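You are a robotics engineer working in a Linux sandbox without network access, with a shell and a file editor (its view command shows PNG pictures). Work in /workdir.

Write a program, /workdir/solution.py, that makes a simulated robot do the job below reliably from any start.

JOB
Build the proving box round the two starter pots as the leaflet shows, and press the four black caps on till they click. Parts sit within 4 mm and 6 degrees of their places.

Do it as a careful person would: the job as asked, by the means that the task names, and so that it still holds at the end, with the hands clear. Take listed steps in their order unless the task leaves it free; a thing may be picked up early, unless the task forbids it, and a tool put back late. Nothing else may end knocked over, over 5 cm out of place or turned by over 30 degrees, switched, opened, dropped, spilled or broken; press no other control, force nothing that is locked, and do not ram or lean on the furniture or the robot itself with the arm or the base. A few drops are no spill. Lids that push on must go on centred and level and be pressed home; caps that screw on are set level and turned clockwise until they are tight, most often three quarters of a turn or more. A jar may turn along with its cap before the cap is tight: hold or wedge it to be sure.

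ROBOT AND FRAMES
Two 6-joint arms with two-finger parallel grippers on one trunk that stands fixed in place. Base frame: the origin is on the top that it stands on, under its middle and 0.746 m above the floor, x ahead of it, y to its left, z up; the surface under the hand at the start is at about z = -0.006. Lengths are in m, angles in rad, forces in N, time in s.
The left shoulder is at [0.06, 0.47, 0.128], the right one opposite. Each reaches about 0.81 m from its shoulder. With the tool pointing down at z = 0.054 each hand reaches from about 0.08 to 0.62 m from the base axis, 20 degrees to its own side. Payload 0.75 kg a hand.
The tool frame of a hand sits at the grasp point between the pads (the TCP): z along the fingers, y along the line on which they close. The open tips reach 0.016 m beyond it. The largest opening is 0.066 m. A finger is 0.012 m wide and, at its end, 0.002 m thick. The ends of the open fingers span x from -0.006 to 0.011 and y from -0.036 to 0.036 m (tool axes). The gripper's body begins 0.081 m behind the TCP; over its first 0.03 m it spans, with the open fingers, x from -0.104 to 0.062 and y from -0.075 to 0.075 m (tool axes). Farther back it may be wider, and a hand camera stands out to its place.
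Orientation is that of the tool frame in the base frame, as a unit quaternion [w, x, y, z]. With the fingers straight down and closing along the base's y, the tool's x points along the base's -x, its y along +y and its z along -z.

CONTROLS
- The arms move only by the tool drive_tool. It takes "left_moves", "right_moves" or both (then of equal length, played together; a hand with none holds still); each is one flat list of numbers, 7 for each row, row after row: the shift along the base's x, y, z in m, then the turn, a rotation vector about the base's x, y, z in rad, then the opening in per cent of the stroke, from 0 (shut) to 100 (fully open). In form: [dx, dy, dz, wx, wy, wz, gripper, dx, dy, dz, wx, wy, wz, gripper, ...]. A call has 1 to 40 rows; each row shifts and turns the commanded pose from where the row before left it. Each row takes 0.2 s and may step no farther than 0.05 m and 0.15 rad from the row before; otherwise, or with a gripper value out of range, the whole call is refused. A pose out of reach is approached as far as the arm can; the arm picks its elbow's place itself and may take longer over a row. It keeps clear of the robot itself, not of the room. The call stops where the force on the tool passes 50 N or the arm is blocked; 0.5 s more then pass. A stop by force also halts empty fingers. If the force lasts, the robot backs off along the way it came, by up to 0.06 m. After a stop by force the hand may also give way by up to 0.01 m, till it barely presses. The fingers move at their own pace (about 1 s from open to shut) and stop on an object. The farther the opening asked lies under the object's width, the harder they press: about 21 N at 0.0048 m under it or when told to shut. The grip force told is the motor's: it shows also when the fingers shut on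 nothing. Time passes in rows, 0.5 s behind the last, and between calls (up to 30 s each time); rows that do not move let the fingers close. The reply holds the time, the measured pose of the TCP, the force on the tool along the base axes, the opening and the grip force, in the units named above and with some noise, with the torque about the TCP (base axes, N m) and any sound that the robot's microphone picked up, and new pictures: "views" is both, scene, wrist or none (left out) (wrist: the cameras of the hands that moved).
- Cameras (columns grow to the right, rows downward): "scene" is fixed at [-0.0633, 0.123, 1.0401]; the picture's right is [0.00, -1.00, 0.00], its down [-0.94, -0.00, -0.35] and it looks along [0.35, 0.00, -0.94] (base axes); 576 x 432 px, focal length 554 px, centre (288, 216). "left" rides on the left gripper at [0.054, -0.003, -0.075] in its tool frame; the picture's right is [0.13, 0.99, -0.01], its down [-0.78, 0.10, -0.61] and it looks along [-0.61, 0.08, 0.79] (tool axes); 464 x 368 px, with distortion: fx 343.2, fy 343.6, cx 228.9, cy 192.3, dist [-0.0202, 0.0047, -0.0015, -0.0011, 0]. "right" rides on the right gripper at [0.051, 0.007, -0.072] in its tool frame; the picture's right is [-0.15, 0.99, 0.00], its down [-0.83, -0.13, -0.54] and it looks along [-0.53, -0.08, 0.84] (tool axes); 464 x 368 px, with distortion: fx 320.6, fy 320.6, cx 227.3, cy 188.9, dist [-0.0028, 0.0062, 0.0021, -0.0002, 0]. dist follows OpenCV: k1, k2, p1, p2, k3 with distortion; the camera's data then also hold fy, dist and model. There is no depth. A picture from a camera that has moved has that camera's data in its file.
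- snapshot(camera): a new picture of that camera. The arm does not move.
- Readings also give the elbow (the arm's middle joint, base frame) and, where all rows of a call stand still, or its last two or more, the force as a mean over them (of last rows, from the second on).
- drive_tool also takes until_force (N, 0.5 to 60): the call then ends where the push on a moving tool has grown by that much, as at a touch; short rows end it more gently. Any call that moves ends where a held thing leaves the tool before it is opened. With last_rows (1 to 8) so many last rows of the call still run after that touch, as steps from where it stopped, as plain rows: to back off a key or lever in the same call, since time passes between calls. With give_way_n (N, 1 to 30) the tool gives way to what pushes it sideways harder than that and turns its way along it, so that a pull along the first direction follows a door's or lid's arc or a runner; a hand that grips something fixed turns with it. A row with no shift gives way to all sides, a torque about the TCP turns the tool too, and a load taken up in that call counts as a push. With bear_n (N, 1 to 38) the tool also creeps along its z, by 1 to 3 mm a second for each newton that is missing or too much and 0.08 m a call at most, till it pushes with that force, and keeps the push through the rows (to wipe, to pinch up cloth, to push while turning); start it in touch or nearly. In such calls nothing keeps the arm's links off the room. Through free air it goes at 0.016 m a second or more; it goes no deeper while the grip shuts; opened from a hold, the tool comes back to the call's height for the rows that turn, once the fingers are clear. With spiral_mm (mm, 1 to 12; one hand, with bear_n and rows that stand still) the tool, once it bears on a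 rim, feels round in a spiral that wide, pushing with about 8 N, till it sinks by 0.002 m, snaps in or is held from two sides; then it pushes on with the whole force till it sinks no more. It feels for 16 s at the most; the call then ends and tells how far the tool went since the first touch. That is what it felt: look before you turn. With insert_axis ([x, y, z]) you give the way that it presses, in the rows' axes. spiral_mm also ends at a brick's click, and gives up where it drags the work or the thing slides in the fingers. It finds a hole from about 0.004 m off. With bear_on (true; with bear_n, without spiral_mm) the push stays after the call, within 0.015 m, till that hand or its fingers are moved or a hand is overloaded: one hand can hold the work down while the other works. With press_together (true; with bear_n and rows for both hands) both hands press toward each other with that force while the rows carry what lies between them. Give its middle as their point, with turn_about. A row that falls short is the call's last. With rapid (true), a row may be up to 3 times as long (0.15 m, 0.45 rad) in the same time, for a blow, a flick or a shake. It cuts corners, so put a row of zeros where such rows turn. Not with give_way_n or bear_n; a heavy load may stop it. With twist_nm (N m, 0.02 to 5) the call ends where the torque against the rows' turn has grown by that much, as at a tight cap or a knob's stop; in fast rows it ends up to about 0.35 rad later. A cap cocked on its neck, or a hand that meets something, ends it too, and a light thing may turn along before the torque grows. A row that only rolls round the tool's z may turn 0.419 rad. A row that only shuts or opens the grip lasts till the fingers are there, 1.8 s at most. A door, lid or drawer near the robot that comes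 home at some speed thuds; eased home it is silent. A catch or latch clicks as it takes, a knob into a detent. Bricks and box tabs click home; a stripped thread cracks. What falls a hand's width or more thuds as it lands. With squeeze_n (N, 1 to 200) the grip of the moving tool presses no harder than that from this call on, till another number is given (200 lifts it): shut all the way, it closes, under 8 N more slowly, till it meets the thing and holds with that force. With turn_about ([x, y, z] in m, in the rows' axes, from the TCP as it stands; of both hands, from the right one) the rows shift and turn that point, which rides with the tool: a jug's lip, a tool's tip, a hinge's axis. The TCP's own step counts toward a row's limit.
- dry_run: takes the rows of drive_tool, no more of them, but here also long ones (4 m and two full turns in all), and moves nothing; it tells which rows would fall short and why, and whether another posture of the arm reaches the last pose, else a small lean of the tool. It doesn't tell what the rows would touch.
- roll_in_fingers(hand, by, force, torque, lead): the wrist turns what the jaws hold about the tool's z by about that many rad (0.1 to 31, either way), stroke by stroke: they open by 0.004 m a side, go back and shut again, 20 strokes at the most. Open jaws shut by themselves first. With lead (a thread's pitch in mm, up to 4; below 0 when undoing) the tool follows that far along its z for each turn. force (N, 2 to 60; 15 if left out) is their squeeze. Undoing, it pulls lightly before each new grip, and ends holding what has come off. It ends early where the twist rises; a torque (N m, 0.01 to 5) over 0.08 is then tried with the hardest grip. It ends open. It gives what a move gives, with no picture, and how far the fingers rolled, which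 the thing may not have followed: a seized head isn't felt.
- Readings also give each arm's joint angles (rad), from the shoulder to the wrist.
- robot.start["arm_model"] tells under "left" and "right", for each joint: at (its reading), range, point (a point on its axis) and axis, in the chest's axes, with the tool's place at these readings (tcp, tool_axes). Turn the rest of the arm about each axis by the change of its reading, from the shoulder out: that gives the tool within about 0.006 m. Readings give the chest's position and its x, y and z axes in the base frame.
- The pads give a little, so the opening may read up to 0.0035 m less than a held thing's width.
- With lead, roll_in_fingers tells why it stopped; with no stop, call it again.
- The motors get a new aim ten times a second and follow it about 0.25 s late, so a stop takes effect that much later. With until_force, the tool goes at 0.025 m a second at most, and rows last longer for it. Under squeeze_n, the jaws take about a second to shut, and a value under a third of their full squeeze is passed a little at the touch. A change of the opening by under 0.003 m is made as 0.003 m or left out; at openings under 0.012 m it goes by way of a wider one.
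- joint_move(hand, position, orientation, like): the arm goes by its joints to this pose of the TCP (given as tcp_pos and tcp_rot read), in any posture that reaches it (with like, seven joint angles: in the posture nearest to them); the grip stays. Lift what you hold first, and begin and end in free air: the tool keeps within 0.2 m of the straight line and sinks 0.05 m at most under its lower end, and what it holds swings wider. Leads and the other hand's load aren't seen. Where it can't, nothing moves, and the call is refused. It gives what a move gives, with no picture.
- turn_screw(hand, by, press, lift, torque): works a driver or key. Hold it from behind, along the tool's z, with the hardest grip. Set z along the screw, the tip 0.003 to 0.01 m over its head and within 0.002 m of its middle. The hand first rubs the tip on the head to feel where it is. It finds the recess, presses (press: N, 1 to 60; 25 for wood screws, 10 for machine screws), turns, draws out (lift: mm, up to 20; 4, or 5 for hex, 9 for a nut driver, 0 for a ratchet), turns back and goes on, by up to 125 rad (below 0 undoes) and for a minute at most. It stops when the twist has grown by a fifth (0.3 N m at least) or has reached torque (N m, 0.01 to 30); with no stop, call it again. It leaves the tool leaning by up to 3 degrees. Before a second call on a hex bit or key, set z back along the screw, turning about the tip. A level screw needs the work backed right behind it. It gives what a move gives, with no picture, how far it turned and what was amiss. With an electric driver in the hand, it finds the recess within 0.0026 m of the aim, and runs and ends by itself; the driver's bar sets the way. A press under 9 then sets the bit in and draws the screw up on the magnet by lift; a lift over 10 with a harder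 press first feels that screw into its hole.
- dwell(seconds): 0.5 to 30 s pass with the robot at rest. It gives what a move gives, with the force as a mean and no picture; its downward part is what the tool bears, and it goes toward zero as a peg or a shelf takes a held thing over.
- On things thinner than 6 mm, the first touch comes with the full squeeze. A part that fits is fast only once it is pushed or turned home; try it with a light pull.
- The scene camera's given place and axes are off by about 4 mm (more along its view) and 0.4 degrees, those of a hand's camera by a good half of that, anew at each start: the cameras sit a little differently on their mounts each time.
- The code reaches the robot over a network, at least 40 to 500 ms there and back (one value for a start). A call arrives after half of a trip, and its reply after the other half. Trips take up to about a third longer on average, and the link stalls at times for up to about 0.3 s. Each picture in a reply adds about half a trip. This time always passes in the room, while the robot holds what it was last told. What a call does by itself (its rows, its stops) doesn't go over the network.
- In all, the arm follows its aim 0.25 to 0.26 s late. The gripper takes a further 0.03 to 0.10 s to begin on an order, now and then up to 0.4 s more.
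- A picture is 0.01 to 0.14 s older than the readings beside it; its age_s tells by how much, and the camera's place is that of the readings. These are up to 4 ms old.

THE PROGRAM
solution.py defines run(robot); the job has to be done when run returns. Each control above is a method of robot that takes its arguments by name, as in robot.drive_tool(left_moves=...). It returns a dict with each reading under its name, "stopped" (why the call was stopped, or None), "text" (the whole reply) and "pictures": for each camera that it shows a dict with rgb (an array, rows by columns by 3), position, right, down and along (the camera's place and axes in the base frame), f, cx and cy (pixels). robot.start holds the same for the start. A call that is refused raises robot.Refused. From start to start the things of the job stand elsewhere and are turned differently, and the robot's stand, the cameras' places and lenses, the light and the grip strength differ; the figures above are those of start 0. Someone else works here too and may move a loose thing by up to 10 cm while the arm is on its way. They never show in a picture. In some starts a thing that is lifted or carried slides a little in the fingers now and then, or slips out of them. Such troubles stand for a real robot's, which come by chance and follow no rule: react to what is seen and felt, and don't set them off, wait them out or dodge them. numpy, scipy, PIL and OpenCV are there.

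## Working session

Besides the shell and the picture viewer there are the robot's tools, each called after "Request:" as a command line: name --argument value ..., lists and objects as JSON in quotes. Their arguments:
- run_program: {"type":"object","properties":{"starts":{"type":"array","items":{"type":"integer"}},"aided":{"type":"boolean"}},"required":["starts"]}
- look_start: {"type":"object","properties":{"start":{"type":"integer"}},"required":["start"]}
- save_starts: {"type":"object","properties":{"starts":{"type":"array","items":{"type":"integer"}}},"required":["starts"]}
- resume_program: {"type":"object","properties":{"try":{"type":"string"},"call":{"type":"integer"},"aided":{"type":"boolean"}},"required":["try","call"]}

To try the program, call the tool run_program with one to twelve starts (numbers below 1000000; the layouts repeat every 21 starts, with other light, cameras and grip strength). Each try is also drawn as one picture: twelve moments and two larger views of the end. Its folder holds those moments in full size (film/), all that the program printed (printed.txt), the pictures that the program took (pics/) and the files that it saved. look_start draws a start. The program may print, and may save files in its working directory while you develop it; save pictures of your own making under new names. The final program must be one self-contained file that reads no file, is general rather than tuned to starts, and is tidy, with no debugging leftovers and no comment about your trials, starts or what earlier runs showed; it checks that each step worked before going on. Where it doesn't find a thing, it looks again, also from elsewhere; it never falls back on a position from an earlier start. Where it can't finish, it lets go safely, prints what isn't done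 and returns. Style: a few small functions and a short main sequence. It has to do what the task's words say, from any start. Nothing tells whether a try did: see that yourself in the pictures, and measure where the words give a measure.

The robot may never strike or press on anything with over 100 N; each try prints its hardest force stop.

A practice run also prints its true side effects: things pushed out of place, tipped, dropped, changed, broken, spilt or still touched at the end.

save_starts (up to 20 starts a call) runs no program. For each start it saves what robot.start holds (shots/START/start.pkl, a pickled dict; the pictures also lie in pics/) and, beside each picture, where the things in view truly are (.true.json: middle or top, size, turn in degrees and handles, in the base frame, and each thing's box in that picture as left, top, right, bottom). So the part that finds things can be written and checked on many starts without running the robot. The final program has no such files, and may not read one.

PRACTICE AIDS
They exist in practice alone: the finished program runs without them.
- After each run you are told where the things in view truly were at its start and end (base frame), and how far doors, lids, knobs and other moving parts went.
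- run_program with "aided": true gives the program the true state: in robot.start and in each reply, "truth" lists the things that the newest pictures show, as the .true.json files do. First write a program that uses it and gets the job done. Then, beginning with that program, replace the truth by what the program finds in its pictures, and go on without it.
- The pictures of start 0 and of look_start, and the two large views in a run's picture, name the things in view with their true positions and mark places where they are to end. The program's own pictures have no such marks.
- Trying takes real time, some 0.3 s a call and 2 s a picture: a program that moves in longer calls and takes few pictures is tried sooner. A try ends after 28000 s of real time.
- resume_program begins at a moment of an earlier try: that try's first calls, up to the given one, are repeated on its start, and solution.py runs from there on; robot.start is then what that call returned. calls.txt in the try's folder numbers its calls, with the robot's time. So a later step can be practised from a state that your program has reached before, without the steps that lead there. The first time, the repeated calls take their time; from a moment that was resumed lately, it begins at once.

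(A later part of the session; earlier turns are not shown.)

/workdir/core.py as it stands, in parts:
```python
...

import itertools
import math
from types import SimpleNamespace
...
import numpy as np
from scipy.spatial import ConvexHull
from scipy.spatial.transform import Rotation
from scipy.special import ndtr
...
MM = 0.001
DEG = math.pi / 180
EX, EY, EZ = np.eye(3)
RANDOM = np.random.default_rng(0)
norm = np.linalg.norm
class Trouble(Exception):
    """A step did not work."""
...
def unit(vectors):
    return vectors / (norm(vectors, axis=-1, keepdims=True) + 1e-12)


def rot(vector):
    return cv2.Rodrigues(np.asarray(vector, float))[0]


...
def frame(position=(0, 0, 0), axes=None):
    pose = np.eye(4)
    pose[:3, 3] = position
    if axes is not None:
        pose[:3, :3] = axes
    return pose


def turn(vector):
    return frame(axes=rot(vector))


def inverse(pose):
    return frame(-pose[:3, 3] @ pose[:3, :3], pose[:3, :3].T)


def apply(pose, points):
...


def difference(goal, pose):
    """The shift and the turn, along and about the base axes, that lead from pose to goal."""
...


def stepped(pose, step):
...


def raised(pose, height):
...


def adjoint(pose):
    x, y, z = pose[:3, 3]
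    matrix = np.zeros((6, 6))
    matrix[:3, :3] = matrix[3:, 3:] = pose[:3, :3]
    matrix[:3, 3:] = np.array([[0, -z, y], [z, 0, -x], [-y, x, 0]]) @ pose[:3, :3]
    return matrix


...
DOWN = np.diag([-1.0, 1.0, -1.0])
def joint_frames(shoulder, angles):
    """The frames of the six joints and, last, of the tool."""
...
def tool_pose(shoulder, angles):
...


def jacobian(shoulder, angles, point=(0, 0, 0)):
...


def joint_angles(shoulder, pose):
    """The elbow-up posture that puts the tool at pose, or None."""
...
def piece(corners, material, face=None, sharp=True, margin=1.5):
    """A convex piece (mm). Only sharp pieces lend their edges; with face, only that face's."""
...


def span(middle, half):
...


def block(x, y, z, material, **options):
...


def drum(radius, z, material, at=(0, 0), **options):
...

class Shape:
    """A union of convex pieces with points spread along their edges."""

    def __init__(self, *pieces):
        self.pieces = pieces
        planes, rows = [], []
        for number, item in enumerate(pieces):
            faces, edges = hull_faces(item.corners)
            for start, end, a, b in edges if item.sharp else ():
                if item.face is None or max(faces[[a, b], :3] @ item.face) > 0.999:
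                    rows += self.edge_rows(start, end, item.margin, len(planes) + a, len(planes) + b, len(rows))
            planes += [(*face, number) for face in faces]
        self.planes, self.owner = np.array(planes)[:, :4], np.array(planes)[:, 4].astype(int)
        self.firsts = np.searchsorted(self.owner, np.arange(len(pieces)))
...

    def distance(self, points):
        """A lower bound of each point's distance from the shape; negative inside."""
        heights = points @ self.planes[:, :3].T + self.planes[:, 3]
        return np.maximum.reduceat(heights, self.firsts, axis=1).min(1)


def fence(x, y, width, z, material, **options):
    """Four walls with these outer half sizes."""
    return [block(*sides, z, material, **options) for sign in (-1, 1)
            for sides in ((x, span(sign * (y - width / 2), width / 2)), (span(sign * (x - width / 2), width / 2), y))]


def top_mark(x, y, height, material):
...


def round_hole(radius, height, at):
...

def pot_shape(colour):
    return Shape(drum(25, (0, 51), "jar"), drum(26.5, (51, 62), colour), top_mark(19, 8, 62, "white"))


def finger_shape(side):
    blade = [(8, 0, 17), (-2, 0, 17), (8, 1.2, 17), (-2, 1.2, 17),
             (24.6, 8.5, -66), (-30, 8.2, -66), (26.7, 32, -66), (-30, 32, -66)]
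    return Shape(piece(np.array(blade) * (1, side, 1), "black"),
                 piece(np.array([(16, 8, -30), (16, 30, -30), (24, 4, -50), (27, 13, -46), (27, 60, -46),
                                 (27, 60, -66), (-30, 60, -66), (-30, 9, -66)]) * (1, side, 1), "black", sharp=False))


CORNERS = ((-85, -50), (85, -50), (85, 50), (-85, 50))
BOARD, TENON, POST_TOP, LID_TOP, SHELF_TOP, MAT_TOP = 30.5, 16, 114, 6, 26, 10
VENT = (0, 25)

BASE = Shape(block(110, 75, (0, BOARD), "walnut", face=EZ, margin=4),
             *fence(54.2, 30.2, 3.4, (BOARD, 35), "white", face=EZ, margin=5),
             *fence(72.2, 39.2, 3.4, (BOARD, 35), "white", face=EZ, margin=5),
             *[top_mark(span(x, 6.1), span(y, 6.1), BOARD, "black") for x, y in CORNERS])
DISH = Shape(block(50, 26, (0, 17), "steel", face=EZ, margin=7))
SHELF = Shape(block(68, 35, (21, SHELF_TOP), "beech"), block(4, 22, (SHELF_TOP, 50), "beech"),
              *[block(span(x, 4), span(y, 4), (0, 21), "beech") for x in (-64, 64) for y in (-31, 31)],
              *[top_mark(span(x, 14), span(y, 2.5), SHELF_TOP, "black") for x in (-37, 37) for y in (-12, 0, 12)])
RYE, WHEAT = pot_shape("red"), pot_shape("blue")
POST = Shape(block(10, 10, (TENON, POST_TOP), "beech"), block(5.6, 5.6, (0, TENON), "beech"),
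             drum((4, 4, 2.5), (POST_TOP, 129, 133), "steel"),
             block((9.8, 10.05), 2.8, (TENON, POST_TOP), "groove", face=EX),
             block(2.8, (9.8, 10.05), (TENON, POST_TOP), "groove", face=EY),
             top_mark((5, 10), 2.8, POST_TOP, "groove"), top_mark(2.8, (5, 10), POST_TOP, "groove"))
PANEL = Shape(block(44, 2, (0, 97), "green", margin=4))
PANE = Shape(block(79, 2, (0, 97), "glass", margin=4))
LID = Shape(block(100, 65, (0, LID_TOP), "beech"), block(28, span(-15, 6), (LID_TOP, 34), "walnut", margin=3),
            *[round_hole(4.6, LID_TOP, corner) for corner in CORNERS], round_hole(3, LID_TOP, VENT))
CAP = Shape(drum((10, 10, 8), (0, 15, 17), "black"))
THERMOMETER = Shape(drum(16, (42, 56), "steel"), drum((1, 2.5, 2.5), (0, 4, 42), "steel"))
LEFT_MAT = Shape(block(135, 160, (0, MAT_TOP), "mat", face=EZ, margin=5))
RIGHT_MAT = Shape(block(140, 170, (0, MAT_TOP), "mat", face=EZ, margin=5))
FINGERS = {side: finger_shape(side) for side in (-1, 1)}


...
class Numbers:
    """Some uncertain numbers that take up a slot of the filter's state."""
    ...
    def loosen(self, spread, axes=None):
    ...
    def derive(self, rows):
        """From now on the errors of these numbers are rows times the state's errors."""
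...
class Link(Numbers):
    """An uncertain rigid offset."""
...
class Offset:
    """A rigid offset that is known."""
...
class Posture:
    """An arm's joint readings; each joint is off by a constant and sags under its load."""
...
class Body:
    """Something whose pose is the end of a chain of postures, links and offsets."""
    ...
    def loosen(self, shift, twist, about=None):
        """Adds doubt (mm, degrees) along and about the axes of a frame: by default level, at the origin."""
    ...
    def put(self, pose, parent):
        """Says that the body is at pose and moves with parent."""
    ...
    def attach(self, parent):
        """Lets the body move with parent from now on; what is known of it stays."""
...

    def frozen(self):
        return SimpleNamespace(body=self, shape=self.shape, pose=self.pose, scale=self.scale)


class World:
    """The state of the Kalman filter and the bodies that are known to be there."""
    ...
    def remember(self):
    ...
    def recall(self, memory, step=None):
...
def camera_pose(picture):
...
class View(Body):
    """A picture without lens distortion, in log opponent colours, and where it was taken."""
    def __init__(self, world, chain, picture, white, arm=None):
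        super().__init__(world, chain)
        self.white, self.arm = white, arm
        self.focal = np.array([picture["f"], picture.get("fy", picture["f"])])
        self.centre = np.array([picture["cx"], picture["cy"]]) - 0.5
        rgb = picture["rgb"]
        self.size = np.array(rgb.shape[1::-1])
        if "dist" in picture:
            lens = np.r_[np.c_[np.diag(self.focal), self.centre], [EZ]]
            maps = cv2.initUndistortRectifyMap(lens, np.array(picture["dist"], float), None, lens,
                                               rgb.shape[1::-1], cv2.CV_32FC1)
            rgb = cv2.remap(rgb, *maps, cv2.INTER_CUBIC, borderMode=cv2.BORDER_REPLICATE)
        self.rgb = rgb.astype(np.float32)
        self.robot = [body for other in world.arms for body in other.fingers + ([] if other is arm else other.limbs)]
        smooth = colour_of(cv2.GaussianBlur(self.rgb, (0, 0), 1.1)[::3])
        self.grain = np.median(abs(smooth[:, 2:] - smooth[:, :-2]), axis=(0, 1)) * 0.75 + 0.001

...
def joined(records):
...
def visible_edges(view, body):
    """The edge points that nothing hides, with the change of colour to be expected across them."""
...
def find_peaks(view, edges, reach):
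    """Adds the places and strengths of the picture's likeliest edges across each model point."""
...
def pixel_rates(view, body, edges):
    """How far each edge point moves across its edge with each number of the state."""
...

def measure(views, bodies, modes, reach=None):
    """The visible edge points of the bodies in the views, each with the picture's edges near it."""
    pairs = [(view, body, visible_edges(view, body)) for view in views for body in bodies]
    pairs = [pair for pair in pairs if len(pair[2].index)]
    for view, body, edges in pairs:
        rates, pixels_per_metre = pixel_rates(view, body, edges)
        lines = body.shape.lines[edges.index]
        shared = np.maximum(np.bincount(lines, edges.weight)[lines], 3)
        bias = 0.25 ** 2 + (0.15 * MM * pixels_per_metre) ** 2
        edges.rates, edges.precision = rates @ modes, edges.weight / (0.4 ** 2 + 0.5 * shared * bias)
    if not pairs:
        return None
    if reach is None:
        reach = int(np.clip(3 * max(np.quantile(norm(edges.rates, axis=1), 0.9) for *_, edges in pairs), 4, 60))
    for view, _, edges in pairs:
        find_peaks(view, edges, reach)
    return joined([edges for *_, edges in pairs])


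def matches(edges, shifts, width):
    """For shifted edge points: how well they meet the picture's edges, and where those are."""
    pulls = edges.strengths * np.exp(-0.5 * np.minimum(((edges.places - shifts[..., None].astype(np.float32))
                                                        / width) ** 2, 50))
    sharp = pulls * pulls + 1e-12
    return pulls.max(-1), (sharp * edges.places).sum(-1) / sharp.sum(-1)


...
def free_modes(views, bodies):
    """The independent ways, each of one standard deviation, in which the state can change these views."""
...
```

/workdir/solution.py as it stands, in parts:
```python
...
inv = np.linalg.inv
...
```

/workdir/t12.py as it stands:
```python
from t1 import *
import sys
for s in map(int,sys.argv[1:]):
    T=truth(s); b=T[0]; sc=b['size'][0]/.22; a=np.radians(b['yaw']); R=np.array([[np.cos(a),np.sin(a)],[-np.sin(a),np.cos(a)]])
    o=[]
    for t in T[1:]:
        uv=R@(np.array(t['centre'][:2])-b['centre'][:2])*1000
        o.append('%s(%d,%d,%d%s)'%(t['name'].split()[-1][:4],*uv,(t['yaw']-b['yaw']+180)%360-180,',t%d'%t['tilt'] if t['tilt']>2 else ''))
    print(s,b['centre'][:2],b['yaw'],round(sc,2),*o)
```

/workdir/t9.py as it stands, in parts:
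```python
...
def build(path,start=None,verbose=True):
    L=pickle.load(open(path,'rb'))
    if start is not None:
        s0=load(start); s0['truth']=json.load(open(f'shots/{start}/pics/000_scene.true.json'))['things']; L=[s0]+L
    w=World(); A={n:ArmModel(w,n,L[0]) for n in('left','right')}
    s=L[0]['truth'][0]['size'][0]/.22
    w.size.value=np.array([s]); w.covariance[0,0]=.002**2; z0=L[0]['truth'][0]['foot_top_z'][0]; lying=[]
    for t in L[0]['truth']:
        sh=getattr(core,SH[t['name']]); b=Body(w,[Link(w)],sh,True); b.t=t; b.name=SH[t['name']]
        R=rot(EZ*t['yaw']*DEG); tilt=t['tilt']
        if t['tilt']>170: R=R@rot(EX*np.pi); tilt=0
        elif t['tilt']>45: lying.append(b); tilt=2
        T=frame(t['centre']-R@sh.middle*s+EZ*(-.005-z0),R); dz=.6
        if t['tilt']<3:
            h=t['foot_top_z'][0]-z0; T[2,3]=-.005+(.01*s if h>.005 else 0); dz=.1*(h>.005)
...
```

View /workdir/pics/a.png

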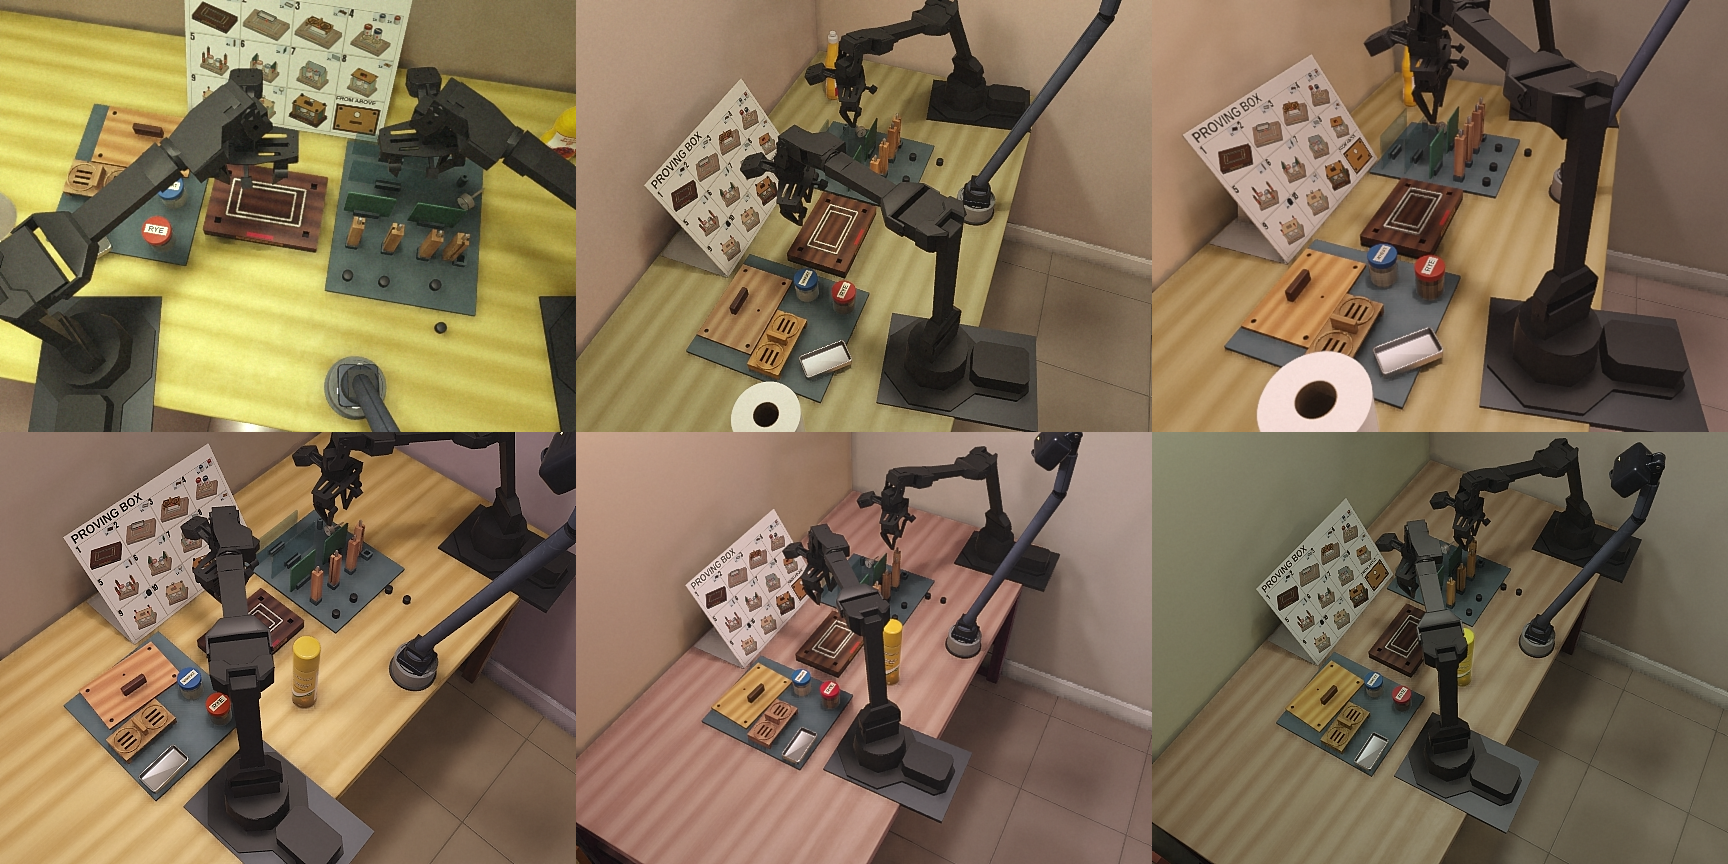

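```bash
cd /workdir
python3 - <<'E'
s=open('src/a_math.py').read()
s=s.replace("import itertools\n","import copy\nimport itertools\n").replace("from scipy.spatial import ConvexHull\n","from scipy.spatial import ConvexHull, cKDTree\n")
s=s.replace('''def adjoint(pose):''','''def backed(pose, distance):
    return pose @ frame(-distance * EZ)


def heading(pose):
    return math.atan2(pose[1, 0], pose[0, 0])


def adjoint(pose):''')
open('src/a_math.py','w').write(s)

s=open('src/b_shapes.py').read()
s=s[:s.index('def pot_shape')]+'''def pot_shape(colour):
    return Shape(drum(25, (0, 49), "jar"), drum(26.2, (49, 61.3), colour), top_mark(20.2, 7.8, 61.3, "white"))


def sheet_shape(half, material):
    outline = ((half - 2, 0), (half, 2), (half, 95), (half - 2, 97))
    return Shape(piece([(side * x, y, z) for side in (-1, 1) for y in (-1.5, 1.5) for x, z in outline], material, margin=3))


def finger_shape(side):
    blade = [(8, 0, 17), (-2, 0, 17), (8, 1.2, 17), (-2, 1.2, 17),
             (24.6, 8.5, -66), (-30, 8.2, -66), (26.7, 32, -66), (-30, 32, -66)]
    root = [(16, 8, -30), (16, 30, -30), (24, 4, -50), (27, 13, -46), (27, 42, -46),
            (27, 42, -66), (-30, 42, -66), (-30, 9, -66)]
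    return Shape(piece(np.array(blade) * (1, side, 1), "black"),
                 piece(np.array(root) * (1, side, 1), "black", sharp=False), grain=7)


def limb_shape(*boxes, grain):
    return Shape(*[block(*box, "black", sharp=False) for box in boxes], grain=grain)


CORNERS = ((-85, -50), (85, -50), (85, 50), (-85, 50))
BOARD, TENON, POST_TOP, PIN_TOP, LID_TOP, SHELF_TOP, MAT_TOP = 30, 16, 113.7, 133, 6, 22.6, 10
RING, VENT = 38, (0, 30)

BASE = Shape(block(110, 75, (0, BOARD), "walnut", face=EZ, margin=4),
             *fence(54.2, 30.2, 3.4, (BOARD, 34.6), "white", face=EZ, margin=5),
             *fence(72.2, 39.2, 3.4, (BOARD, 34.6), "white", face=EZ, margin=5),
             *[top_mark(span(x, 6.15), span(y, 6.15), BOARD, "black") for x, y in CORNERS])
DISH = Shape(block(49.8, 26, (0, 15.5), "steel", face=EZ, margin=7))
SHELF = Shape(block(68, 35, (SHELF_TOP - 3, SHELF_TOP), "beech", face=EZ), block(4.8, 21.5, (SHELF_TOP, 49), "beech"),
              *[block(span(x, 5), span(y, 5), (0, SHELF_TOP - 3), "beech") for x in (-63, 63) for y in (-30, 30)],
              *[top_mark(span(x, 15.8), span(y, 2.7), SHELF_TOP, "black") for x in (-RING, RING) for y in (-12, 0, 12)])
RYE, WHEAT = pot_shape("red"), pot_shape("blue")
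POST = Shape(block(9.95, 9.95, (TENON, POST_TOP), "beech"), block(5.6, 5.6, (0, TENON), "beech"),
             drum((4, 4, 2.1), (POST_TOP, 128, PIN_TOP), "steel"),
             block((9.8, 10), 2.65, (TENON, POST_TOP), "groove", face=EX),
             block(2.65, (9.8, 10), (TENON, POST_TOP), "groove", face=EY),
             top_mark((5.1, 10), 2.65, POST_TOP, "groove"), top_mark(2.65, (5.1, 10), POST_TOP, "groove"))
PANEL, PANE = sheet_shape(44.3, "green"), sheet_shape(79.3, "glass")
LID = Shape(block(100, 64.9, (0, LID_TOP), "beech"), block(29.4, span(-16, 6.1), (LID_TOP, 31.5), "walnut", margin=3),
            *[round_hole(4.5, LID_TOP, corner) for corner in CORNERS], round_hole(2.9, LID_TOP, VENT))
CAP = Shape(drum((9.9, 9.9, 8), (0, 15, 16.5), "black"))
THERMOMETER = Shape(drum(15.8, (42, 56), "steel"), drum((0.7, 2, 2), (0, 4, 42), "steel"))

FINGERS = {side: finger_shape(side) for side in (-1, 1)}
GRIPPER = limb_shape((32, 75, (-112, -66)), (32, 38, (-200, -112)), ((32, 64), 22, (-105, -64)),
                     ((-106, -32), 24, (-150, -81)), grain=15)
LIMBS = {1: limb_shape((22, 24, (0, 250)), ((-25, 80), 50, (250, 330)), grain=30),
         2: limb_shape((30, 45, (-30, 90)), (22, 24, (90, 200)), (30, 45, (200, 325)), grain=25), 6: GRIPPER}
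'''
s=s.replace('''class Shape:
    """A union of convex pieces with points spread along their edges."""

    def __init__(self, *pieces):
        self.pieces = pieces
''','''def surface_points(pieces, spacing):
    points = []
    for item in pieces:
        for triangle in item.corners[ConvexHull(item.corners).simplices]:
            count = int(2 * norm(np.ptp(triangle, axis=0)) / spacing) + 1
            a, b = np.triu_indices(count + 1)
            points.append(np.c_[a, b - a, count - b] / count @ triangle)
    points = np.vstack([item.corners for item in pieces] + points)
    return points[np.unique(np.round(points / spacing) @ (1, 1e3, 1e6), return_index=True)[1]]


class Shape:
    """A union of convex pieces with points spread along their edges, and a cloud over their faces."""

    def __init__(self, *pieces, grain=4):
        self.pieces, self.cloud = pieces, surface_points(pieces, grain * MM)
''')
s=s[:s.index('''
    def distance(self, points):''')]+s[s.index('''

def fence('''):]
open('src/b_shapes.py','w').write(s)

s=open('src/d_vision.py').read()
a=s.index('def measure('); b=s.index('def matches(')
s=s[:a]+'''def expected_edges(views, bodies, modes):
    """The visible edge points of each body in each view, and what they would tell about the modes."""
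    for view, body in itertools.product(views, bodies):
        edges = visible_edges(view, body)
        if len(edges.index):
            rates, pixels_per_metre = pixel_rates(view, body, edges)
            lines = body.shape.lines[edges.index]
            shared = np.maximum(np.bincount(lines, edges.weight)[lines], 3)
            bias = 0.25 ** 2 + (0.15 * MM * pixels_per_metre) ** 2
            edges.rates, edges.precision = rates @ modes, edges.weight / (0.4 ** 2 + 0.5 * shared * bias)
            yield view, edges


def measure(views, bodies, modes, reach=None):
    """The expected edge points, each with the picture's edges near it."""
    pairs = list(expected_edges(views, bodies, modes))
    if not pairs:
        return None
    if reach is None:
        reach = int(np.clip(3 * max(np.quantile(norm(edges.rates, axis=1), 0.9) for _, edges in pairs), 4, 60))
    for view, edges in pairs:
        find_peaks(view, edges, reach)
    return joined([edges for _, edges in pairs])


'''+s[b:]
open('src/d_vision.py','w').write(s)

s=open('src/c_world.py').read()
s=s.replace('''    def frozen(self):''','''    def cloud(self):
        return apply(self.pose, self.shape.cloud * self.scale)

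    def frozen(self):''')
open('src/c_world.py','w').write(s)
E
cat > src/e_arm.py <<'E'


# ---------------------------------------------------------------- the arms

SLACK = np.array([0.3 * MM] * 3 + [0.0015] * 3)
PLAY = np.array([6, 11, 4, 3.5, 3, 3]) / 1000
LOWEST = np.array([-2.0, -1.2, 0.5, -2.0, 0.25, -2.95])
HIGHEST = np.array([2.0, 1.17, 2.7, 2.0, 2.12, 2.95])
STROKE = 0.066
PINCH = np.array([3, 0, 10]) * MM


class ArmModel:
    """Where an arm, its fingers and its camera truly are."""

    def __init__(self, world, name, start):
        self.world, self.name, self.white = world, name, np.array([5.1, 0.1, 0.13])
        model = start["arm_model"][name]
        self.shoulder = np.add(model["point"][1], (0, 0, start["chest position"][2]))
        sign = np.sign(model["axis"][0][2])
        self.signs = np.array([sign, 1, 1, sign, 1, sign])
        self.errors = Numbers(world, np.zeros(12), [0.015, 0.015, 0.025, 0.04, 0.03, 0.03] + [0.003] * 3 + [0.01] * 3)
        self.posture = Posture(self.shoulder, self.errors, self.readings(start))
        self.slack = Link(world, spread=SLACK)
        self.hand = Body(world, [self, self.slack])
        mount = inverse(tool_pose(self.shoulder, self.posture.readings)) @ camera_pose(start["pictures"][name])
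        self.mount = Link(world, mount, [2 * MM, 2 * MM, 3 * MM] + [0.005] * 3)
        self.read(start)
        world.arms.append(self)

    def extend(self, pose, motion):
        return self.posture.extend(pose, motion)

    def readings(self, reply):
        """The joint angles, refined by the tool's position, which is told more finely."""
        angles = np.delete(reply[self.name + "_joint angles"], 2) * self.signs
        position = tool_pose(self.shoulder, angles)[:3, 3]
        rates = jacobian(self.shoulder, angles, position)[:3]
        return angles + rates.T @ np.linalg.solve(rates @ rates.T + 0.01 * np.eye(3),
                                                  reply[self.name + "_tcp_pos"] - position)

    def read(self, reply):
        readings = self.readings(reply)
        kept = math.exp(-norm(readings - self.posture.readings) / 0.5)
        self.world.covariance[self.slack.slot] *= kept
        self.world.covariance[:, self.slack.slot] *= kept
        self.slack.value = stepped(frame(), kept * difference(self.slack.value, frame()))
        self.slack.loosen(SLACK * math.sqrt(1 - kept ** 2))
        self.posture = Posture(self.shoulder, self.errors, readings)
        self.gap = reply[self.name + "_finger_gap"]
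        self.fingers = self.fingers_at(self.posture, self.slack)
        frames = joint_frames(self.shoulder, self.posture.angles)
        self.limbs = [Body(self.world, [Offset(frames[joint])], shape) for joint, shape in LIMBS.items()]

    def fingers_at(self, *chain):
        return [Body(self.world, [*chain, Offset(frame(side * self.gap / 2 * EY))], shape)
                for side, shape in FINGERS.items()]

    def as_read(self, angles):
        return 2 * angles - Posture(self.shoulder, self.errors, angles).angles

    def solve(self, pose):
        """The true joint angles for a pose of the tool, or None where it is out of comfortable reach."""
        angles = joint_angles(self.shoulder, pose)
        return angles if angles is not None and (LOWEST < angles).all() and (angles < HIGHEST).all() else None

    def view_of(self, picture, lasting=False):
        """The picture as a view. A lasting view stays valid when the arm has moved on."""
        slack = self.slack
        if lasting:
            slack = Link(self.world, self.slack.value)
            slack.derive(self.slack.rows())
        self.view = View(self.world, [self.posture, slack, self.mount], picture, self.white, self)
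        self.view.robot += self.fingers_at(self.posture, slack) if lasting else self.fingers
        return self.view


class Arm(ArmModel):
    """Drives an arm. Each joint trails its aim by a bias and by its play, against the way it last went."""

    def __init__(self, robot, world, name):
        super().__init__(world, name, robot.start)
        self.robot, self.held, self.opening = robot, None, STROKE
        self.aim, self.bias = tool_pose(self.shoulder, self.posture.readings), np.zeros(6)
        self.view_of(robot.start["pictures"][name])
        self.sounds, self.intent = "", []

    @property
    def other(self):
        return next(arm for arm in self.world.arms if arm is not self)

    def take_in(self, reply):
        for arm in self.world.arms:
            arm.read(reply)
        self.sounds += reply["text"]
        return reply

    def look(self, lasting=False):
        return self.view_of(self.take_in(self.robot.snapshot(camera=self.name))["pictures"][self.name], lasting)

    def send(self, aims, **options):
        """Leads the aim through these joint angles, a row or more for each."""
        rows, percent = [], 100 * self.opening / STROKE
        for pose in (tool_pose(self.shoulder, angles) for angles in aims):
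            step = difference(pose, self.aim)
            count = 1 + int(max(norm(step[:3]) / 0.049, norm(step[3:]) / 0.149))
            rows += [[*(step / count).tolist(), percent]] * count
            self.aim = pose
        rows.append([0, 0, 0, 0, 0, 0, percent])
        for first in range(0, len(rows), 40):
            moves = {self.name + "_moves": sum(rows[first:first + 40], [])}
            reply = self.take_in(self.robot.drive_tool(**moves, **options))
            if reply["stopped"]:
                self.aim = tool_pose(self.shoulder, self.posture.readings + self.bias)
                raise Trouble(f"the {self.name} arm was stopped: {reply['stopped']}")

    def follow(self, path, free=True):
        """Goes through true joint angles. In free air, what the joints fall short by updates the bias."""
        goals = np.array([self.posture.readings] + [self.as_read(angles) for angles in path])
        ways = np.clip(np.diff(goals, axis=0) / 0.0003, -1, 1)
        self.send([goals[0] + self.bias, *(goals[1:] + self.bias + PLAY * ways)])
        aim = joint_angles(self.shoulder, self.aim)
        if free:
            lag = aim - self.posture.readings
            moved = (abs(self.posture.readings - goals[0]) > 0.001) & (abs(ways[-1]) == 1)
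            self.bias = np.where(moved, lag - PLAY * ways[-1], np.clip(self.bias, lag - PLAY, lag + PLAY))

    def glide(self, goal, pace=12 * MM, free=True):
        """Moves the hand along a straight line, slowing down at the end."""
        start, unslack = self.hand.pose, inverse(self.slack.value)
        step = difference(goal, start)
        length = max(norm(step[:3]), 0.15 * norm(step[3:]))
        path = [joint_angles(self.shoulder, stepped(start, share * step) @ unslack) for share in eased(length / pace)]
        if any(angles is None for angles in path):
            raise Trouble("out of reach")
        self.follow(path, free)

    def settle_at(self, goal, points, tolerance):
        """Corrects the hand till these points of the tool frame are where goal has them."""
        for _ in range(6):
            if norm((apply(goal, points) - apply(self.hand.pose, points)) * (1, 1, 0.5), axis=1).max() < tolerance:
                return True
            self.glide(goal, 6 * MM)
        return False

    def open_to(self, opening):
        self.opening = min(opening, STROKE)
        self.send([])


def eased(rows):
    """Shares of a way that takes so many rows at full pace, with a soft start and end."""
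    count = 1 + int(1.5 * rows + min(2 * rows, 1.5))
    return (1 - np.cos(np.pi * np.arange(1, count + 1) / count)) / 2
E
sed -i 's/self.robot = \[body for other in world.arms for body in other.fingers + (\[\] if other is arm else other.limbs)\]/self.robot = [body for other in world.arms if other is not arm for body in other.fingers + other.limbs]/' src/d_vision.py
cat > src/f_plan.py <<'E'


# ---------------------------------------------------------------- finding ways and viewpoints

def arm_cloud(arm, angles, gap):
    """Points all over an arm in some posture, and the room that each of them should have."""
    frames = joint_frames(arm.shoulder, angles)
    fingers = np.vstack([shape.cloud + side * gap / 2 * EY for side, shape in FINGERS.items()])
    points = np.vstack([apply(frames[6], fingers)] + [apply(frames[joint], shape.cloud) for joint, shape in LIMBS.items()])
    return points, np.minimum(4 * MM + 0.1 * norm(points - apply(frames[6], PINCH), axis=1), 30 * MM)


class Room:
    """All that an arm and what it holds must keep off."""

    def __init__(self, arm, ignore=None):
        world, other = arm.world, arm.other
        clouds = [body.cloud() for body in world.bodies if body not in (ignore, arm.held)]
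        self.arm, self.floor = arm, world.table.pose[2, 3]
        self.things = cKDTree(np.vstack(clouds + [-EZ]), balanced_tree=False)
        self.other = cKDTree(np.vstack([arm_cloud(other, angles, other.gap)[0]
                                        for angles in [other.posture.angles, *other.intent]]))
        self.load = apply(inverse(arm.hand.pose), arm.held.cloud()[::3]) if arm.held else np.zeros((0, 3))

    def crowding(self, angles, gap, extra=0.0):
        """0 where the arm has all the room it wants, 1 where it touches something."""
        points, wanted = arm_cloud(self.arm, angles, gap)
        points = np.vstack([points, apply(tool_pose(self.arm.shoulder, angles), self.load)])
        wanted = np.r_[wanted, np.full(len(self.load), 5 * MM)] + extra
        room = np.minimum.reduce([self.things.query(points, distance_upper_bound=0.035 + extra)[0] - 1.5 * MM,
                                  self.other.query(points, distance_upper_bound=0.06 + extra)[0] - 0.025,
                                  0.7 * (points[:, 2] - self.floor) + 2 * MM])
        return max(0.0, 1 - (room / wanted).min())


def joint_path(arm, corners):
    """Rows that lead through these postures."""
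    corners = np.array(corners)
    lengths = [max(norm(step[:3] * (0.5, 0.45, 0.35)) / 0.045, norm(difference(*poses)[3:]) / 0.13, abs(step).max() / 0.2)
               for step, poses in zip(np.diff(corners, axis=0),
                                      itertools.pairwise(tool_pose(arm.shoulder, angles) for angles in corners))]
    marks = np.r_[0, np.cumsum(lengths)] + 1e-9 * np.arange(len(corners))
    return np.array([np.interp(eased(marks[-1]) * marks[-1], marks, column) for column in corners.T]).T


def lifted(arm, angles, height, inward):
    """The posture with the wrist higher up and nearer to the shoulder."""
    pose = raised(tool_pose(arm.shoulder, angles), height)
    for pull in np.arange(inward, inward + 0.2, 0.02):
        above = joint_angles(arm.shoulder, frame(-pull * rot(EZ * angles[0])[:, 0]) @ pose)
        if above is not None and above[2] > LOWEST[2]:
            above[3:] += np.round((angles - above)[3:] / (2 * np.pi)) * 2 * np.pi
            return np.clip(above, LOWEST, HIGHEST)
    return angles


def path_crowding(room, path, limit):
    places = np.array([tool_pose(room.arm.shoulder, angles)[:3, 3] for angles in path])
    from_ends = np.minimum(norm(places - places[0], axis=1), norm(places - places[-1], axis=1))
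    worst = 0.0
    for angles, distance in zip(path, from_ends):
        if worst < limit and distance > 5 * MM:
            worst = max(worst, room.crowding(angles, max(room.arm.gap, room.arm.opening), min(0.3 * distance, 20 * MM)))
    return worst


def travel(arm, goal):
    """Takes the arm to a posture by the lowest way that is clear."""
    room, start = Room(arm), arm.posture.angles
    rise = tool_pose(arm.shoulder, goal)[2, 3] - arm.hand.pose[2, 3]
    best, least = None, 0.75
    for attempt in range(40):
        height = min(0.03 * attempt, RANDOM.uniform(0.1, 0.25))
        inward = RANDOM.uniform(0, 0.15, 2) * (attempt > 4) * (RANDOM.random(2) < 0.6)
        over = [lifted(arm, start, max(height + min(rise, 0), 0) + max(rise, 0), inward[0]),
                lifted(arm, goal, max(height - max(rise, 0), 0) - min(rise, 0), inward[1])]
        path = joint_path(arm, [start, *over, goal])
        crowding = path_crowding(room, path, least)
        if crowding < least:
            best, least = path, crowding
        if least <= 0.015 * attempt:
            break
    if best is None:
        raise Trouble(f"no clear way for the {arm.name} arm")
    arm.follow(best)


def park(arm):
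    home = arm.solve(frame((0.3, 0.9 * arm.shoulder[1], 0.3), DOWN))
    arm.intent = []
    if abs(home - arm.posture.angles).max() > 0.1:
        travel(arm, home)


def viewpoints(arm, focus, distances, slopes, tries=600):
    """Clear postures from which the hand's camera has focus before it, beyond the fingertips."""
    room, sight = Room(arm), unit(np.array([-0.6, 0, 0.8]))
    for _ in range(tries):
        axes = (rot(EZ * RANDOM.uniform(0, 2 * np.pi)) @ rot(EY * RANDOM.uniform(*slopes) * DEG)
                @ rot(EZ * RANDOM.uniform(0, 2 * np.pi)) @ DOWN @ rot(EY * math.asin(0.6)))
        angles = arm.solve(frame(focus - axes @ (sight * RANDOM.uniform(*distances) + arm.mount.value[:3, 3]), axes))
        if angles is not None and abs(angles[3]) < 1.4 and room.crowding(angles, STROKE, 15 * MM) == 0:
            yield angles


def doubt(body, reference, view=None):
    """How far off the body's foot may lie against the reference, once the view has been used."""
    world, motion = body.world, body.motion() - reference.motion()
    rows = np.vstack([motion[:3] + np.cross(motion[3:].T, point).T for point in apply(body.pose, body.feet)])
    variance = np.einsum("ij,ij", rows @ world.covariance, rows)
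    if view:
        bodies = [item for item in (body, reference) if item.shape]
        modes = free_modes([view], bodies)
        precision = np.eye(modes.shape[1])
        for _, edges in expected_edges([view], bodies, modes):
            precision += edges.rates.T * edges.precision @ edges.rates
        rows = rows @ modes
        variance -= np.einsum("ij,ij", rows - rows @ np.linalg.inv(precision), rows)
    return math.sqrt(max(variance, 0) / len(body.feet))


def watch(arm, body, reference):
    """Takes the arm to where its camera tells most about the body's place against the reference."""
    def promise(angles):
        view, posture = copy.copy(arm.view), Posture(arm.shoulder, arm.errors, arm.as_read(angles))
        view.chain = [posture, arm.slack, arm.mount]
        view.robot = arm.fingers_at(posture) + arm.other.fingers + arm.other.limbs
        return doubt(body, reference, view) * (1 + 0.03 * norm(angles - arm.posture.angles))

    focus = (body.middle + body.pose[:3, 3]) / 2
    for distances in ((0.17, 0.3), (0.3, 0.5)):
        choices = list(itertools.islice(viewpoints(arm, focus, distances, (15, 80)), 25))
        if choices:
            arm.opening = STROKE
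            travel(arm, min(choices, key=promise))
            return True
    return False
E
cat > src/h_parts.py <<'E'


# ---------------------------------------------------------------- the parts and their seats

def grips(point, width, turns, lean):
    """Ways to pinch a part at a point (mm): turned about its z, then leaning about the line of closing."""
    return [SimpleNamespace(point=np.array(point) * MM, width=width * MM,
                            axes=rot(EZ * angle * DEG) @ rot(EY * slant * DEG) @ DOWN)
            for angle in turns for slant in np.arange(-lean, lean + 1, 7.5)]


# How many turns about its z leave a part the same, how deep it goes into its seat (mm), and its grips.
HANDLING = {
    BASE: (2, 0, []),
    DISH: (2, 5, grips((0, 0, 15), 52, [0], 60)),
    SHELF: (2, 5, grips((0, 0, 39), 10, [90], 60) + grips((0, 0, 39), 44, [0], 60)),
    RYE: (1, 6, grips((0, 0, 55), 53, range(0, 360, 15), 45)),
    WHEAT: (1, 6, grips((0, 0, 55), 53, range(0, 360, 15), 45)),
    POST: (1, TENON, grips((0, 0, 98), 20, range(0, 360, 90), 75)),
    PANEL: (2, POST_TOP - TENON, grips((0, 0, 80), 4, [0], 60)),
    PANE: (2, POST_TOP - TENON, grips((0, 0, 80), 4, [0], 60)),
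    LID: (1, PIN_TOP - POST_TOP, grips((0, -16, 20), 12, [0, 180], 60)),
    CAP: (24, PIN_TOP - POST_TOP - LID_TOP, grips((0, 0, 11.5), 20, [0], 60)),
    THERMOMETER: (24, 42, grips((0, 0, 51), 32, [0], 60)),
}


class Part(Body):
    """A part of the kit."""

    def __init__(self, world, shape):
        super().__init__(world, [Link(world)], shape, sized=True)
        count, entry, self.grips = HANDLING[shape]
        self.entry, self.seat = entry * MM * world.scale, None
        self.alike = [turn(EZ * 2 * np.pi * k / count) for k in range(count)]
        lowest = shape.corners[shape.corners[:, 2] < 0.1 * MM]
        self.feet = np.array([(-1, -1, 0), (1, -1, 0), (1, 1, 0), (-1, 1, 0)]) * lowest.max(0)

    def hold(self, grip):
        """The pose of the tool in the part's frame."""
        return frame(grip.point * self.scale, grip.axes) @ frame(-PINCH)


class Seat:
    """A place on the base (mm, degrees). It follows its guides: points on the parts in other seats."""

    def __init__(self, name, shape, place, angle=0, guides=()):
        self.name, self.shape, self.guides, self.part = name, shape, guides, None
        self.place, self.axes = np.array(place) * MM, rot(EZ * angle * DEG)

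    def nominal(self, base):
        return base.pose @ frame(self.place * base.scale, self.axes)

    def pose(self, base):
        if not self.guides:
            return self.nominal(base)
        meant = apply(base.pose, [np.array(point) * MM * base.scale for _, point in self.guides])
        found = np.array([apply(seat.part.pose @ inverse(seat.nominal(base)), point)
                          for (seat, _), point in zip(self.guides, meant)])
        middle, levers = meant.mean(0), meant - meant.mean(0)
        twist = np.cross(levers, found - meant)[:, 2].sum() / ((levers ** 2).sum() + 1e-6)
        shift = (found - meant).mean(0) * (1, 1, 0)
        return frame(middle + shift, rot(EZ * twist)) @ frame(-middle) @ self.nominal(base)


def leaflet():
    """The seats, in the order in which they are filled."""
    eaves = BOARD + POST_TOP - TENON
    dish, shelf = Seat("water dish", DISH, (0, 0, BOARD)), Seat("pot shelf", SHELF, (0, 0, BOARD))
    pots = [Seat(name, shape, (x, 0, BOARD + SHELF_TOP), 0, [(shelf, (x, 0, BOARD + SHELF_TOP))])
            for name, shape, x in (("rye pot", RYE, -RING), ("wheat pot", WHEAT, RING))]
    posts = [Seat(f"post {k + 1}", POST, (*corner, BOARD - TENON), 90 * k) for k, corner in enumerate(CORNERS)]
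    tops = [(post, (*corner, eaves)) for post, corner in zip(posts, CORNERS)]
    panels = [Seat(f"{name} end panel", PANEL, (side, 0, BOARD), 90,
                   [(post, (x, 0.85 * y, z)) for post, (x, y, z) in tops if x == side])
              for name, side in (("left", -85), ("right", 85))]
    panes = [Seat(f"{name} pane", PANE, (0, side, BOARD), 0,
                  [(post, (0.91 * x, y, z)) for post, (x, y, z) in tops if y == side])
             for name, side in (("back", 50), ("front", -50))]
    lid = Seat("lid", LID, (0, 0, eaves), 0, tops)
    caps = [Seat(f"cap {k + 1}", CAP, (*corner, eaves + LID_TOP), 0, [(posts[k], (*corner, eaves + 15))])
            for k, corner in enumerate(CORNERS)]
    thermometer = Seat("thermometer", THERMOMETER, (*VENT, eaves + LID_TOP - 42), 0, [(lid, (*VENT, eaves))])
    return [dish, shelf, *pots, *posts, *panels, *panes, lid, *caps, thermometer]
E
cat > src/j_handle.py <<'E'


# ---------------------------------------------------------------- handling parts

STANDOFF, LIFT, HOVER = 0.05, 0.035, 0.015


def grip_opening(part, grip):
    return min(grip.width * part.scale + 0.022, STROKE)


def best_posture(room, poses, opening, lift):
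    """Of some poses of the tool, the handiest one: its cost, its number and its joint angles."""
    arm, choices = room.arm, []
    for number, pose in enumerate(poses):
        angles = arm.solve(pose) if pose[2, 2] < -0.25 else None
        if angles is not None:
            postures = [angles, arm.solve(backed(pose, STANDOFF)), arm.solve(raised(pose, lift))]
            if all(item is not None and abs(item - angles).max() < 1 for item in postures):
                elbow, wrist = np.min(postures, axis=0)[[2, 4]]
                cost = 1 + pose[2, 2] + max(1.1 - elbow, 0) ** 2 + max(0.7 - wrist, 0) + 0.1 * angles[3] ** 2
                choices.append((cost + 0.01 * angles[5] ** 2, number, postures))
    best = (np.inf, None, None)
    for cost, number, postures in sorted(choices):
        if cost < best[0]:
            crowding = max(room.crowding(angles, opening) for angles in postures[:2])
            if crowding < 0.8:
                best = min(best, (cost + 2 * crowding ** 2, number, postures[0]), key=lambda choice: choice[0])
    return best


def plan_move(part, goal):
    """The arm and the grip that best bring the part from where it lies to goal, or None."""
    best = SimpleNamespace(cost=np.inf)
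    for room in [Room(arm, part) for arm in part.world.arms]:
        for grip in sorted(part.grips, key=lambda item: item.axes[2, 2]):
            holds, opening = [alike @ part.hold(grip) for alike in part.alike], grip_opening(part, grip)
            if 2 + (part.pose @ holds[0])[2, 2] + (goal @ holds[0])[2, 2] > best.cost:
                continue
            take, first, _ = best_posture(room, [part.pose @ hold for hold in holds], opening, LIFT)
            if take < best.cost:
                give, second, _ = best_posture(room, [goal @ hold for hold in holds], opening, part.entry + HOVER)
                if take + give < best.cost:
                    best = SimpleNamespace(cost=take + give, arm=room.arm, grip=grip, opening=opening,
                                           take=holds[first], give=holds[second])
    return best if best.cost < np.inf else None


def pinch_frame(arm):
    return arm.hand.pose @ frame(PINCH)


def track(views, body, shift, twist, about=None, widest=1):
    """Fits a body that may have moved a little since it was last seen, or, failing that, more."""
    for factor in (1, 4, 12)[:widest]:
        memory = body.world.remember()
        body.loosen(factor * np.array(shift), factor * np.array(twist), about)
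        result = fit(views, [body], 0.3 if body.shape is PANE else 0.45)
        if result.good:
            return True
        body.world.recall(memory)
    return False


def pick(part, plan):
    arm = plan.arm
    arm.opening = STROKE
    travel(arm, arm.solve(backed(part.pose @ plan.take, STANDOFF)))
    if not track([arm.look()], part, 0.3, 0.3, frame(part.middle), 2):
        raise Trouble("it is not where it was")
    goal = part.pose @ plan.take
    arm.opening = plan.opening
    arm.glide(backed(goal, 0.03))
    arm.settle_at(backed(goal, 0.03), [PINCH], 1.5 * MM)
    arm.glide(goal)
    arm.settle_at(goal, [PINCH], 0.8 * MM)
    arm.open_to(0)
    if not -5 * MM < arm.gap - plan.grip.width * part.scale < 3 * MM:
        raise Trouble("the fingers missed it")
    part.put(arm.hand.pose @ inverse(plan.give), arm.hand)
    part.loosen((1.5, 0.4, 1.5), (1.5, 2.5, 1.5), pinch_frame(arm))
    arm.held = part
    arm.glide(raised(goal, LIFT))


def carry_to(arm, pose):
    """The pose of the tool that puts the held part at pose."""
    return pose @ inverse(arm.held.pose) @ arm.hand.pose


def check_hold(arm, seat, base, views):
    track(views, base, (0.1, 0.1, 0), (0, 0, 0.05), widest=3)
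    for guide, _ in seat.guides:
        track(views, guide.part, (0.1, 0.1, 0.02), (0.05, 0.05, 0.3))
    return track(views, arm.held, (0.4, 0.1, 0.4), (0.3, 0.7, 0.3), pinch_frame(arm), 3)


def insert(arm, seat, base):
    part = arm.held
    above = arm.solve(carry_to(arm, raised(seat.pose(base), part.entry + HOVER)))
    if above is None:
        raise Trouble("its seat is out of reach")
    travel(arm, above)
    check_hold(arm, seat, base, [arm.look()])
    down = carry_to(arm, seat.pose(base))
    arm.intent = [joint_angles(arm.shoulder, pose) for pose in (down, raised(down, part.entry / 2), backed(down, STANDOFF))]
    cameras = [arm, arm.other] if watch(arm.other, part, base) else [arm]
    for attempt in range(4):
        arm.glide(carry_to(arm, raised(seat.pose(base), part.entry + 6 * MM)))
        check_hold(arm, seat, base, [camera.look() for camera in cameras])
        down, feet = carry_to(arm, seat.pose(base)), apply(inverse(arm.hand.pose) @ part.pose, part.feet)
        arm.settle_at(raised(down, part.entry + 2.5 * MM), feet, 0.5 * MM)
        entered = raised(down, max(part.entry - 10 * MM, -2 * MM))
        arm.glide(entered, 3 * MM, free=False)
        note("entered", arm, seat, base)
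        if part.pose[2, 3] - seat.pose(base)[2, 3] < max(part.entry - 6 * MM, 2 * MM):
            arm.glide(raised(down, -2 * MM), 8 * MM, free=False)
            note("down", arm, seat, base)
            break
    return cameras


def release(arm, opening, parent):
    part, arm.held = arm.held, None
    arm.send([arm.posture.readings + arm.bias])
    part.attach(parent)
    arm.open_to(opening)
    arm.glide(backed(arm.hand.pose, STANDOFF))
E
cat > src/z_dev.py <<'E'


import pickle, time, sys, traceback
SHAPES = {k: v for k, v in list(globals().items()) if isinstance(v, Shape)}
SHAPES.update({'F%d' % k: v for k, v in FINGERS.items()}); SHAPES.update({'L%d' % k: v for k, v in LIMBS.items()})
NAME = {id(v): k for k, v in SHAPES.items()}
DEV = SimpleNamespace(calls=0, fits=0, truth={}, log=None, time=0)
np.set_printoptions(precision=1, suppress=True, linewidth=200)
def log(*a):
    if DEV.log: print('[%d %.0fs cpu%.0f]' % (DEV.calls, DEV.time, time.process_time()), *a, file=DEV.log, flush=True)
class Spy:
    def __init__(s, robot):
        s.robot, s.start, s.Refused = robot, robot.start, robot.Refused
        DEV.log = open('dev.txt', 'w'); s.f = open('calls.pkl', 'wb'); pickle.dump(('start', {}, robot.start), s.f)
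    def __getattr__(s, name):
        def call(**kw):
            r = getattr(s.robot, name)(**kw); DEV.calls += 1; DEV.time = r.get('time', 0); DEV.last = r
            pickle.dump((name, kw, r), s.f); s.f.flush()
            if r.get('pictures') and 'truth' in r: DEV.truth = r['truth']
            if r['stopped']: log('STOPPED', r['stopped'])
            for k in r:
                if 'sound' in k: log('SOUND', k, r[k])
            return r
        return call
class Dump(pickle.Pickler):
    def persistent_id(s, o):
        if isinstance(o, Shape): return ('shape', NAME[id(o)])
        if isinstance(o, Spy): return ('none',)
        if isinstance(o, type) and o.__name__ in globals() and o.__module__ == Shape.__module__: return ('class', o.__name__)
        if isinstance(o, np.ndarray) and o.dtype == np.float32 and o.ndim == 3 and o.shape[2] == 3: return ('img', cv2.imencode('.png', o.astype(np.uint8))[1].tobytes())
_fit = fit
def fit(views, bodies, *a, **k):
    DEV.fits += 1
    if DEV.log and DEV.dump:
        os.makedirs('fits', exist_ok=True)
        keep = [(arm, arm.view) for arm in bodies[0].world.arms]
        for arm, v in keep: arm.view = v if v in views else None
        Dump(open('fits/%d.pkl' % DEV.fits, 'wb')).dump((views, bodies, a, k))
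        for arm, v in keep: arm.view = v
    before = bodies[0].pose; r = _fit(views, bodies, *a, **k); d = difference(bodies[0].pose, before)
    log('  fit#%d' % DEV.fits, NAME[id(bodies[0].shape)], ''.join(v.arm.name[0] if v.arm else 's' for v in views), 'ok' if r.good else 'BAD', '%.2f/%d/%.1f' % (r.support, r.amount, r.surprise), d[:3] / MM, d[3:] / DEG)
    return r
DEV.dump = True
_settle = Arm.settle_at
def settle_at(s, goal, points, tol):
    c = DEV.calls; e0 = (apply(s.hand.pose, points) - apply(goal, points)).mean(0) / MM; r = _settle(s, goal, points, tol)
    log('  settle', e0, '->', (apply(s.hand.pose, points) - apply(goal, points)).mean(0) / MM, DEV.calls - c, r); return r
Arm.settle_at = settle_at
def note(tag, arm, seat, base, part=None):
    d = difference((part or arm.held).pose, seat.pose(base))
    log(' ', tag, d[:3] @ base.pose[:3, :3] / MM, d[3:] @ base.pose[:3, :3] / DEG, 'F', DEV.last.get(arm.name + '_ft_force'), 'gap %.1f' % (arm.gap / MM))
TRUE = {'proving box base': BASE, 'water dish': DISH, 'pot shelf': SHELF, 'rye starter pot': RYE, 'wheat starter pot': WHEAT, 'corner post': POST, 'window pane': PANE, 'end panel': PANEL, 'proving box lid': LID, 'dial thermometer': THERMOMETER, 'post cap': CAP}
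E
cat > src/z_run1.py <<'E'
def run(robot):
    robot = Spy(robot)
    try: run1(robot)
    except Exception: log(traceback.format_exc()); print(traceback.format_exc()[-600:])
def run1(robot):
    w = World(); arms = [Arm(robot, w, n) for n in ('left', 'right')]
    T = robot.start['truth']; s = T[0]['size'][0] / .22; w.size.value = np.array([s]); w.covariance[0, 0] = .01 ** 2; z0 = T[0]['foot_top_z'][0]
    for t in T:
        if t['name'] not in TRUE or t['tilt'] > 45: continue
        b = Part(w, TRUE[t['name']]); R = rot(EZ * t['yaw'] * DEG)
        b.put(frame(t['centre'] - R @ b.shape.middle * s + EZ * (-.005 - z0), R), w.table)
        b.loosen((2, 2, .6 * (b.shape is not BASE)), (t['tilt'], t['tilt'], 1), frame(b.middle)); w.bodies.append(b)
    base = w.bodies[0]
    for a in arms: fit([a.view], a.fingers); a.glide(raised(a.hand.pose, .3 - a.hand.pose[2, 3]), .03)
    for a in arms: park(a)
    for a in arms:
        for k in range(4):
            travel(a, next(viewpoints(a, base.middle, (.3, .36), (5, 35)))); v = a.look(); fit([v], [base]); fit([v], a.fingers)
        park(a)
    for seat in leaflet():
        c = [b for b in w.bodies if b.shape is seat.shape and not b.seat]
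        if not c: continue
        plans = [(plan_move(b, seat.pose(base)), b) for b in c]
        plan, part = min([p for p in plans if p[0]], key=lambda p: p[0].cost); arm = plan.arm
        log('PLAN', seat.name, arm.name, '%.2f' % plan.cost, 'lean %.0f' % (math.acos(-plan.give[2, 2]) / DEG))
        pick(part, plan); log('  picked gap %.1f of %.1f' % (arm.gap / MM, plan.grip.width * part.scale / MM))
        track([arm.look()], part, .1, .1, pinch_frame(arm), 3)
        cams = insert(arm, seat, base)
        release(arm, plan.opening, base); seat.part, part.seat = part, seat
        views = [c.look() for c in cams]
        track(views, base, (0.1, 0.1, 0), (0, 0, 0.05), widest=3); track(views, part, 1, 1, widest=2); note('FINAL', arm, seat, base, part)
        park(arm.other)
    for a in arms: park(a)
E
cat > build.py <<'E'
import glob,sys,re
src=''.join(open(f).read() for f in sorted(glob.glob('/workdir/src/[a-y]_*.py')))
open('/workdir/core.py','w').write(src+open('/workdir/src/z_dev.py').read())
if len(sys.argv)>1:
    extra='' if sys.argv[1]=='final' else open('/workdir/src/z_dev.py').read()+open('/workdir/src/z_%s.py'%sys.argv[1]).read()
    open('/workdir/solution.py','w').write(src+extra)
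E
python3 build.py run1; time python3 -c "
import sys; print(sys.version)
from core import *
print({k:len(v.cloud) for k,v in SHAPES.items()})"
```

```text
3.13.15 (main, Aug  5 2026, 12:25:43) [GCC 15.3.0]
{'BASE': 7951, 'DISH': 1065, 'SHELF': 1759, 'RYE': 1101, 'WHEAT': 1101, 'POST': 560, 'PANEL': 575, 'PANE': 1025, 'LID': 4503, 'CAP': 98, 'THERMOMETER': 306, 'GRIPPER': 425, 'F-1': 273, 'F1': 273, 'L1': 147, 'L2': 180, 'L6': 425}
real	0m0.563s
user	0m0.417s
sys	0m0.063s
```

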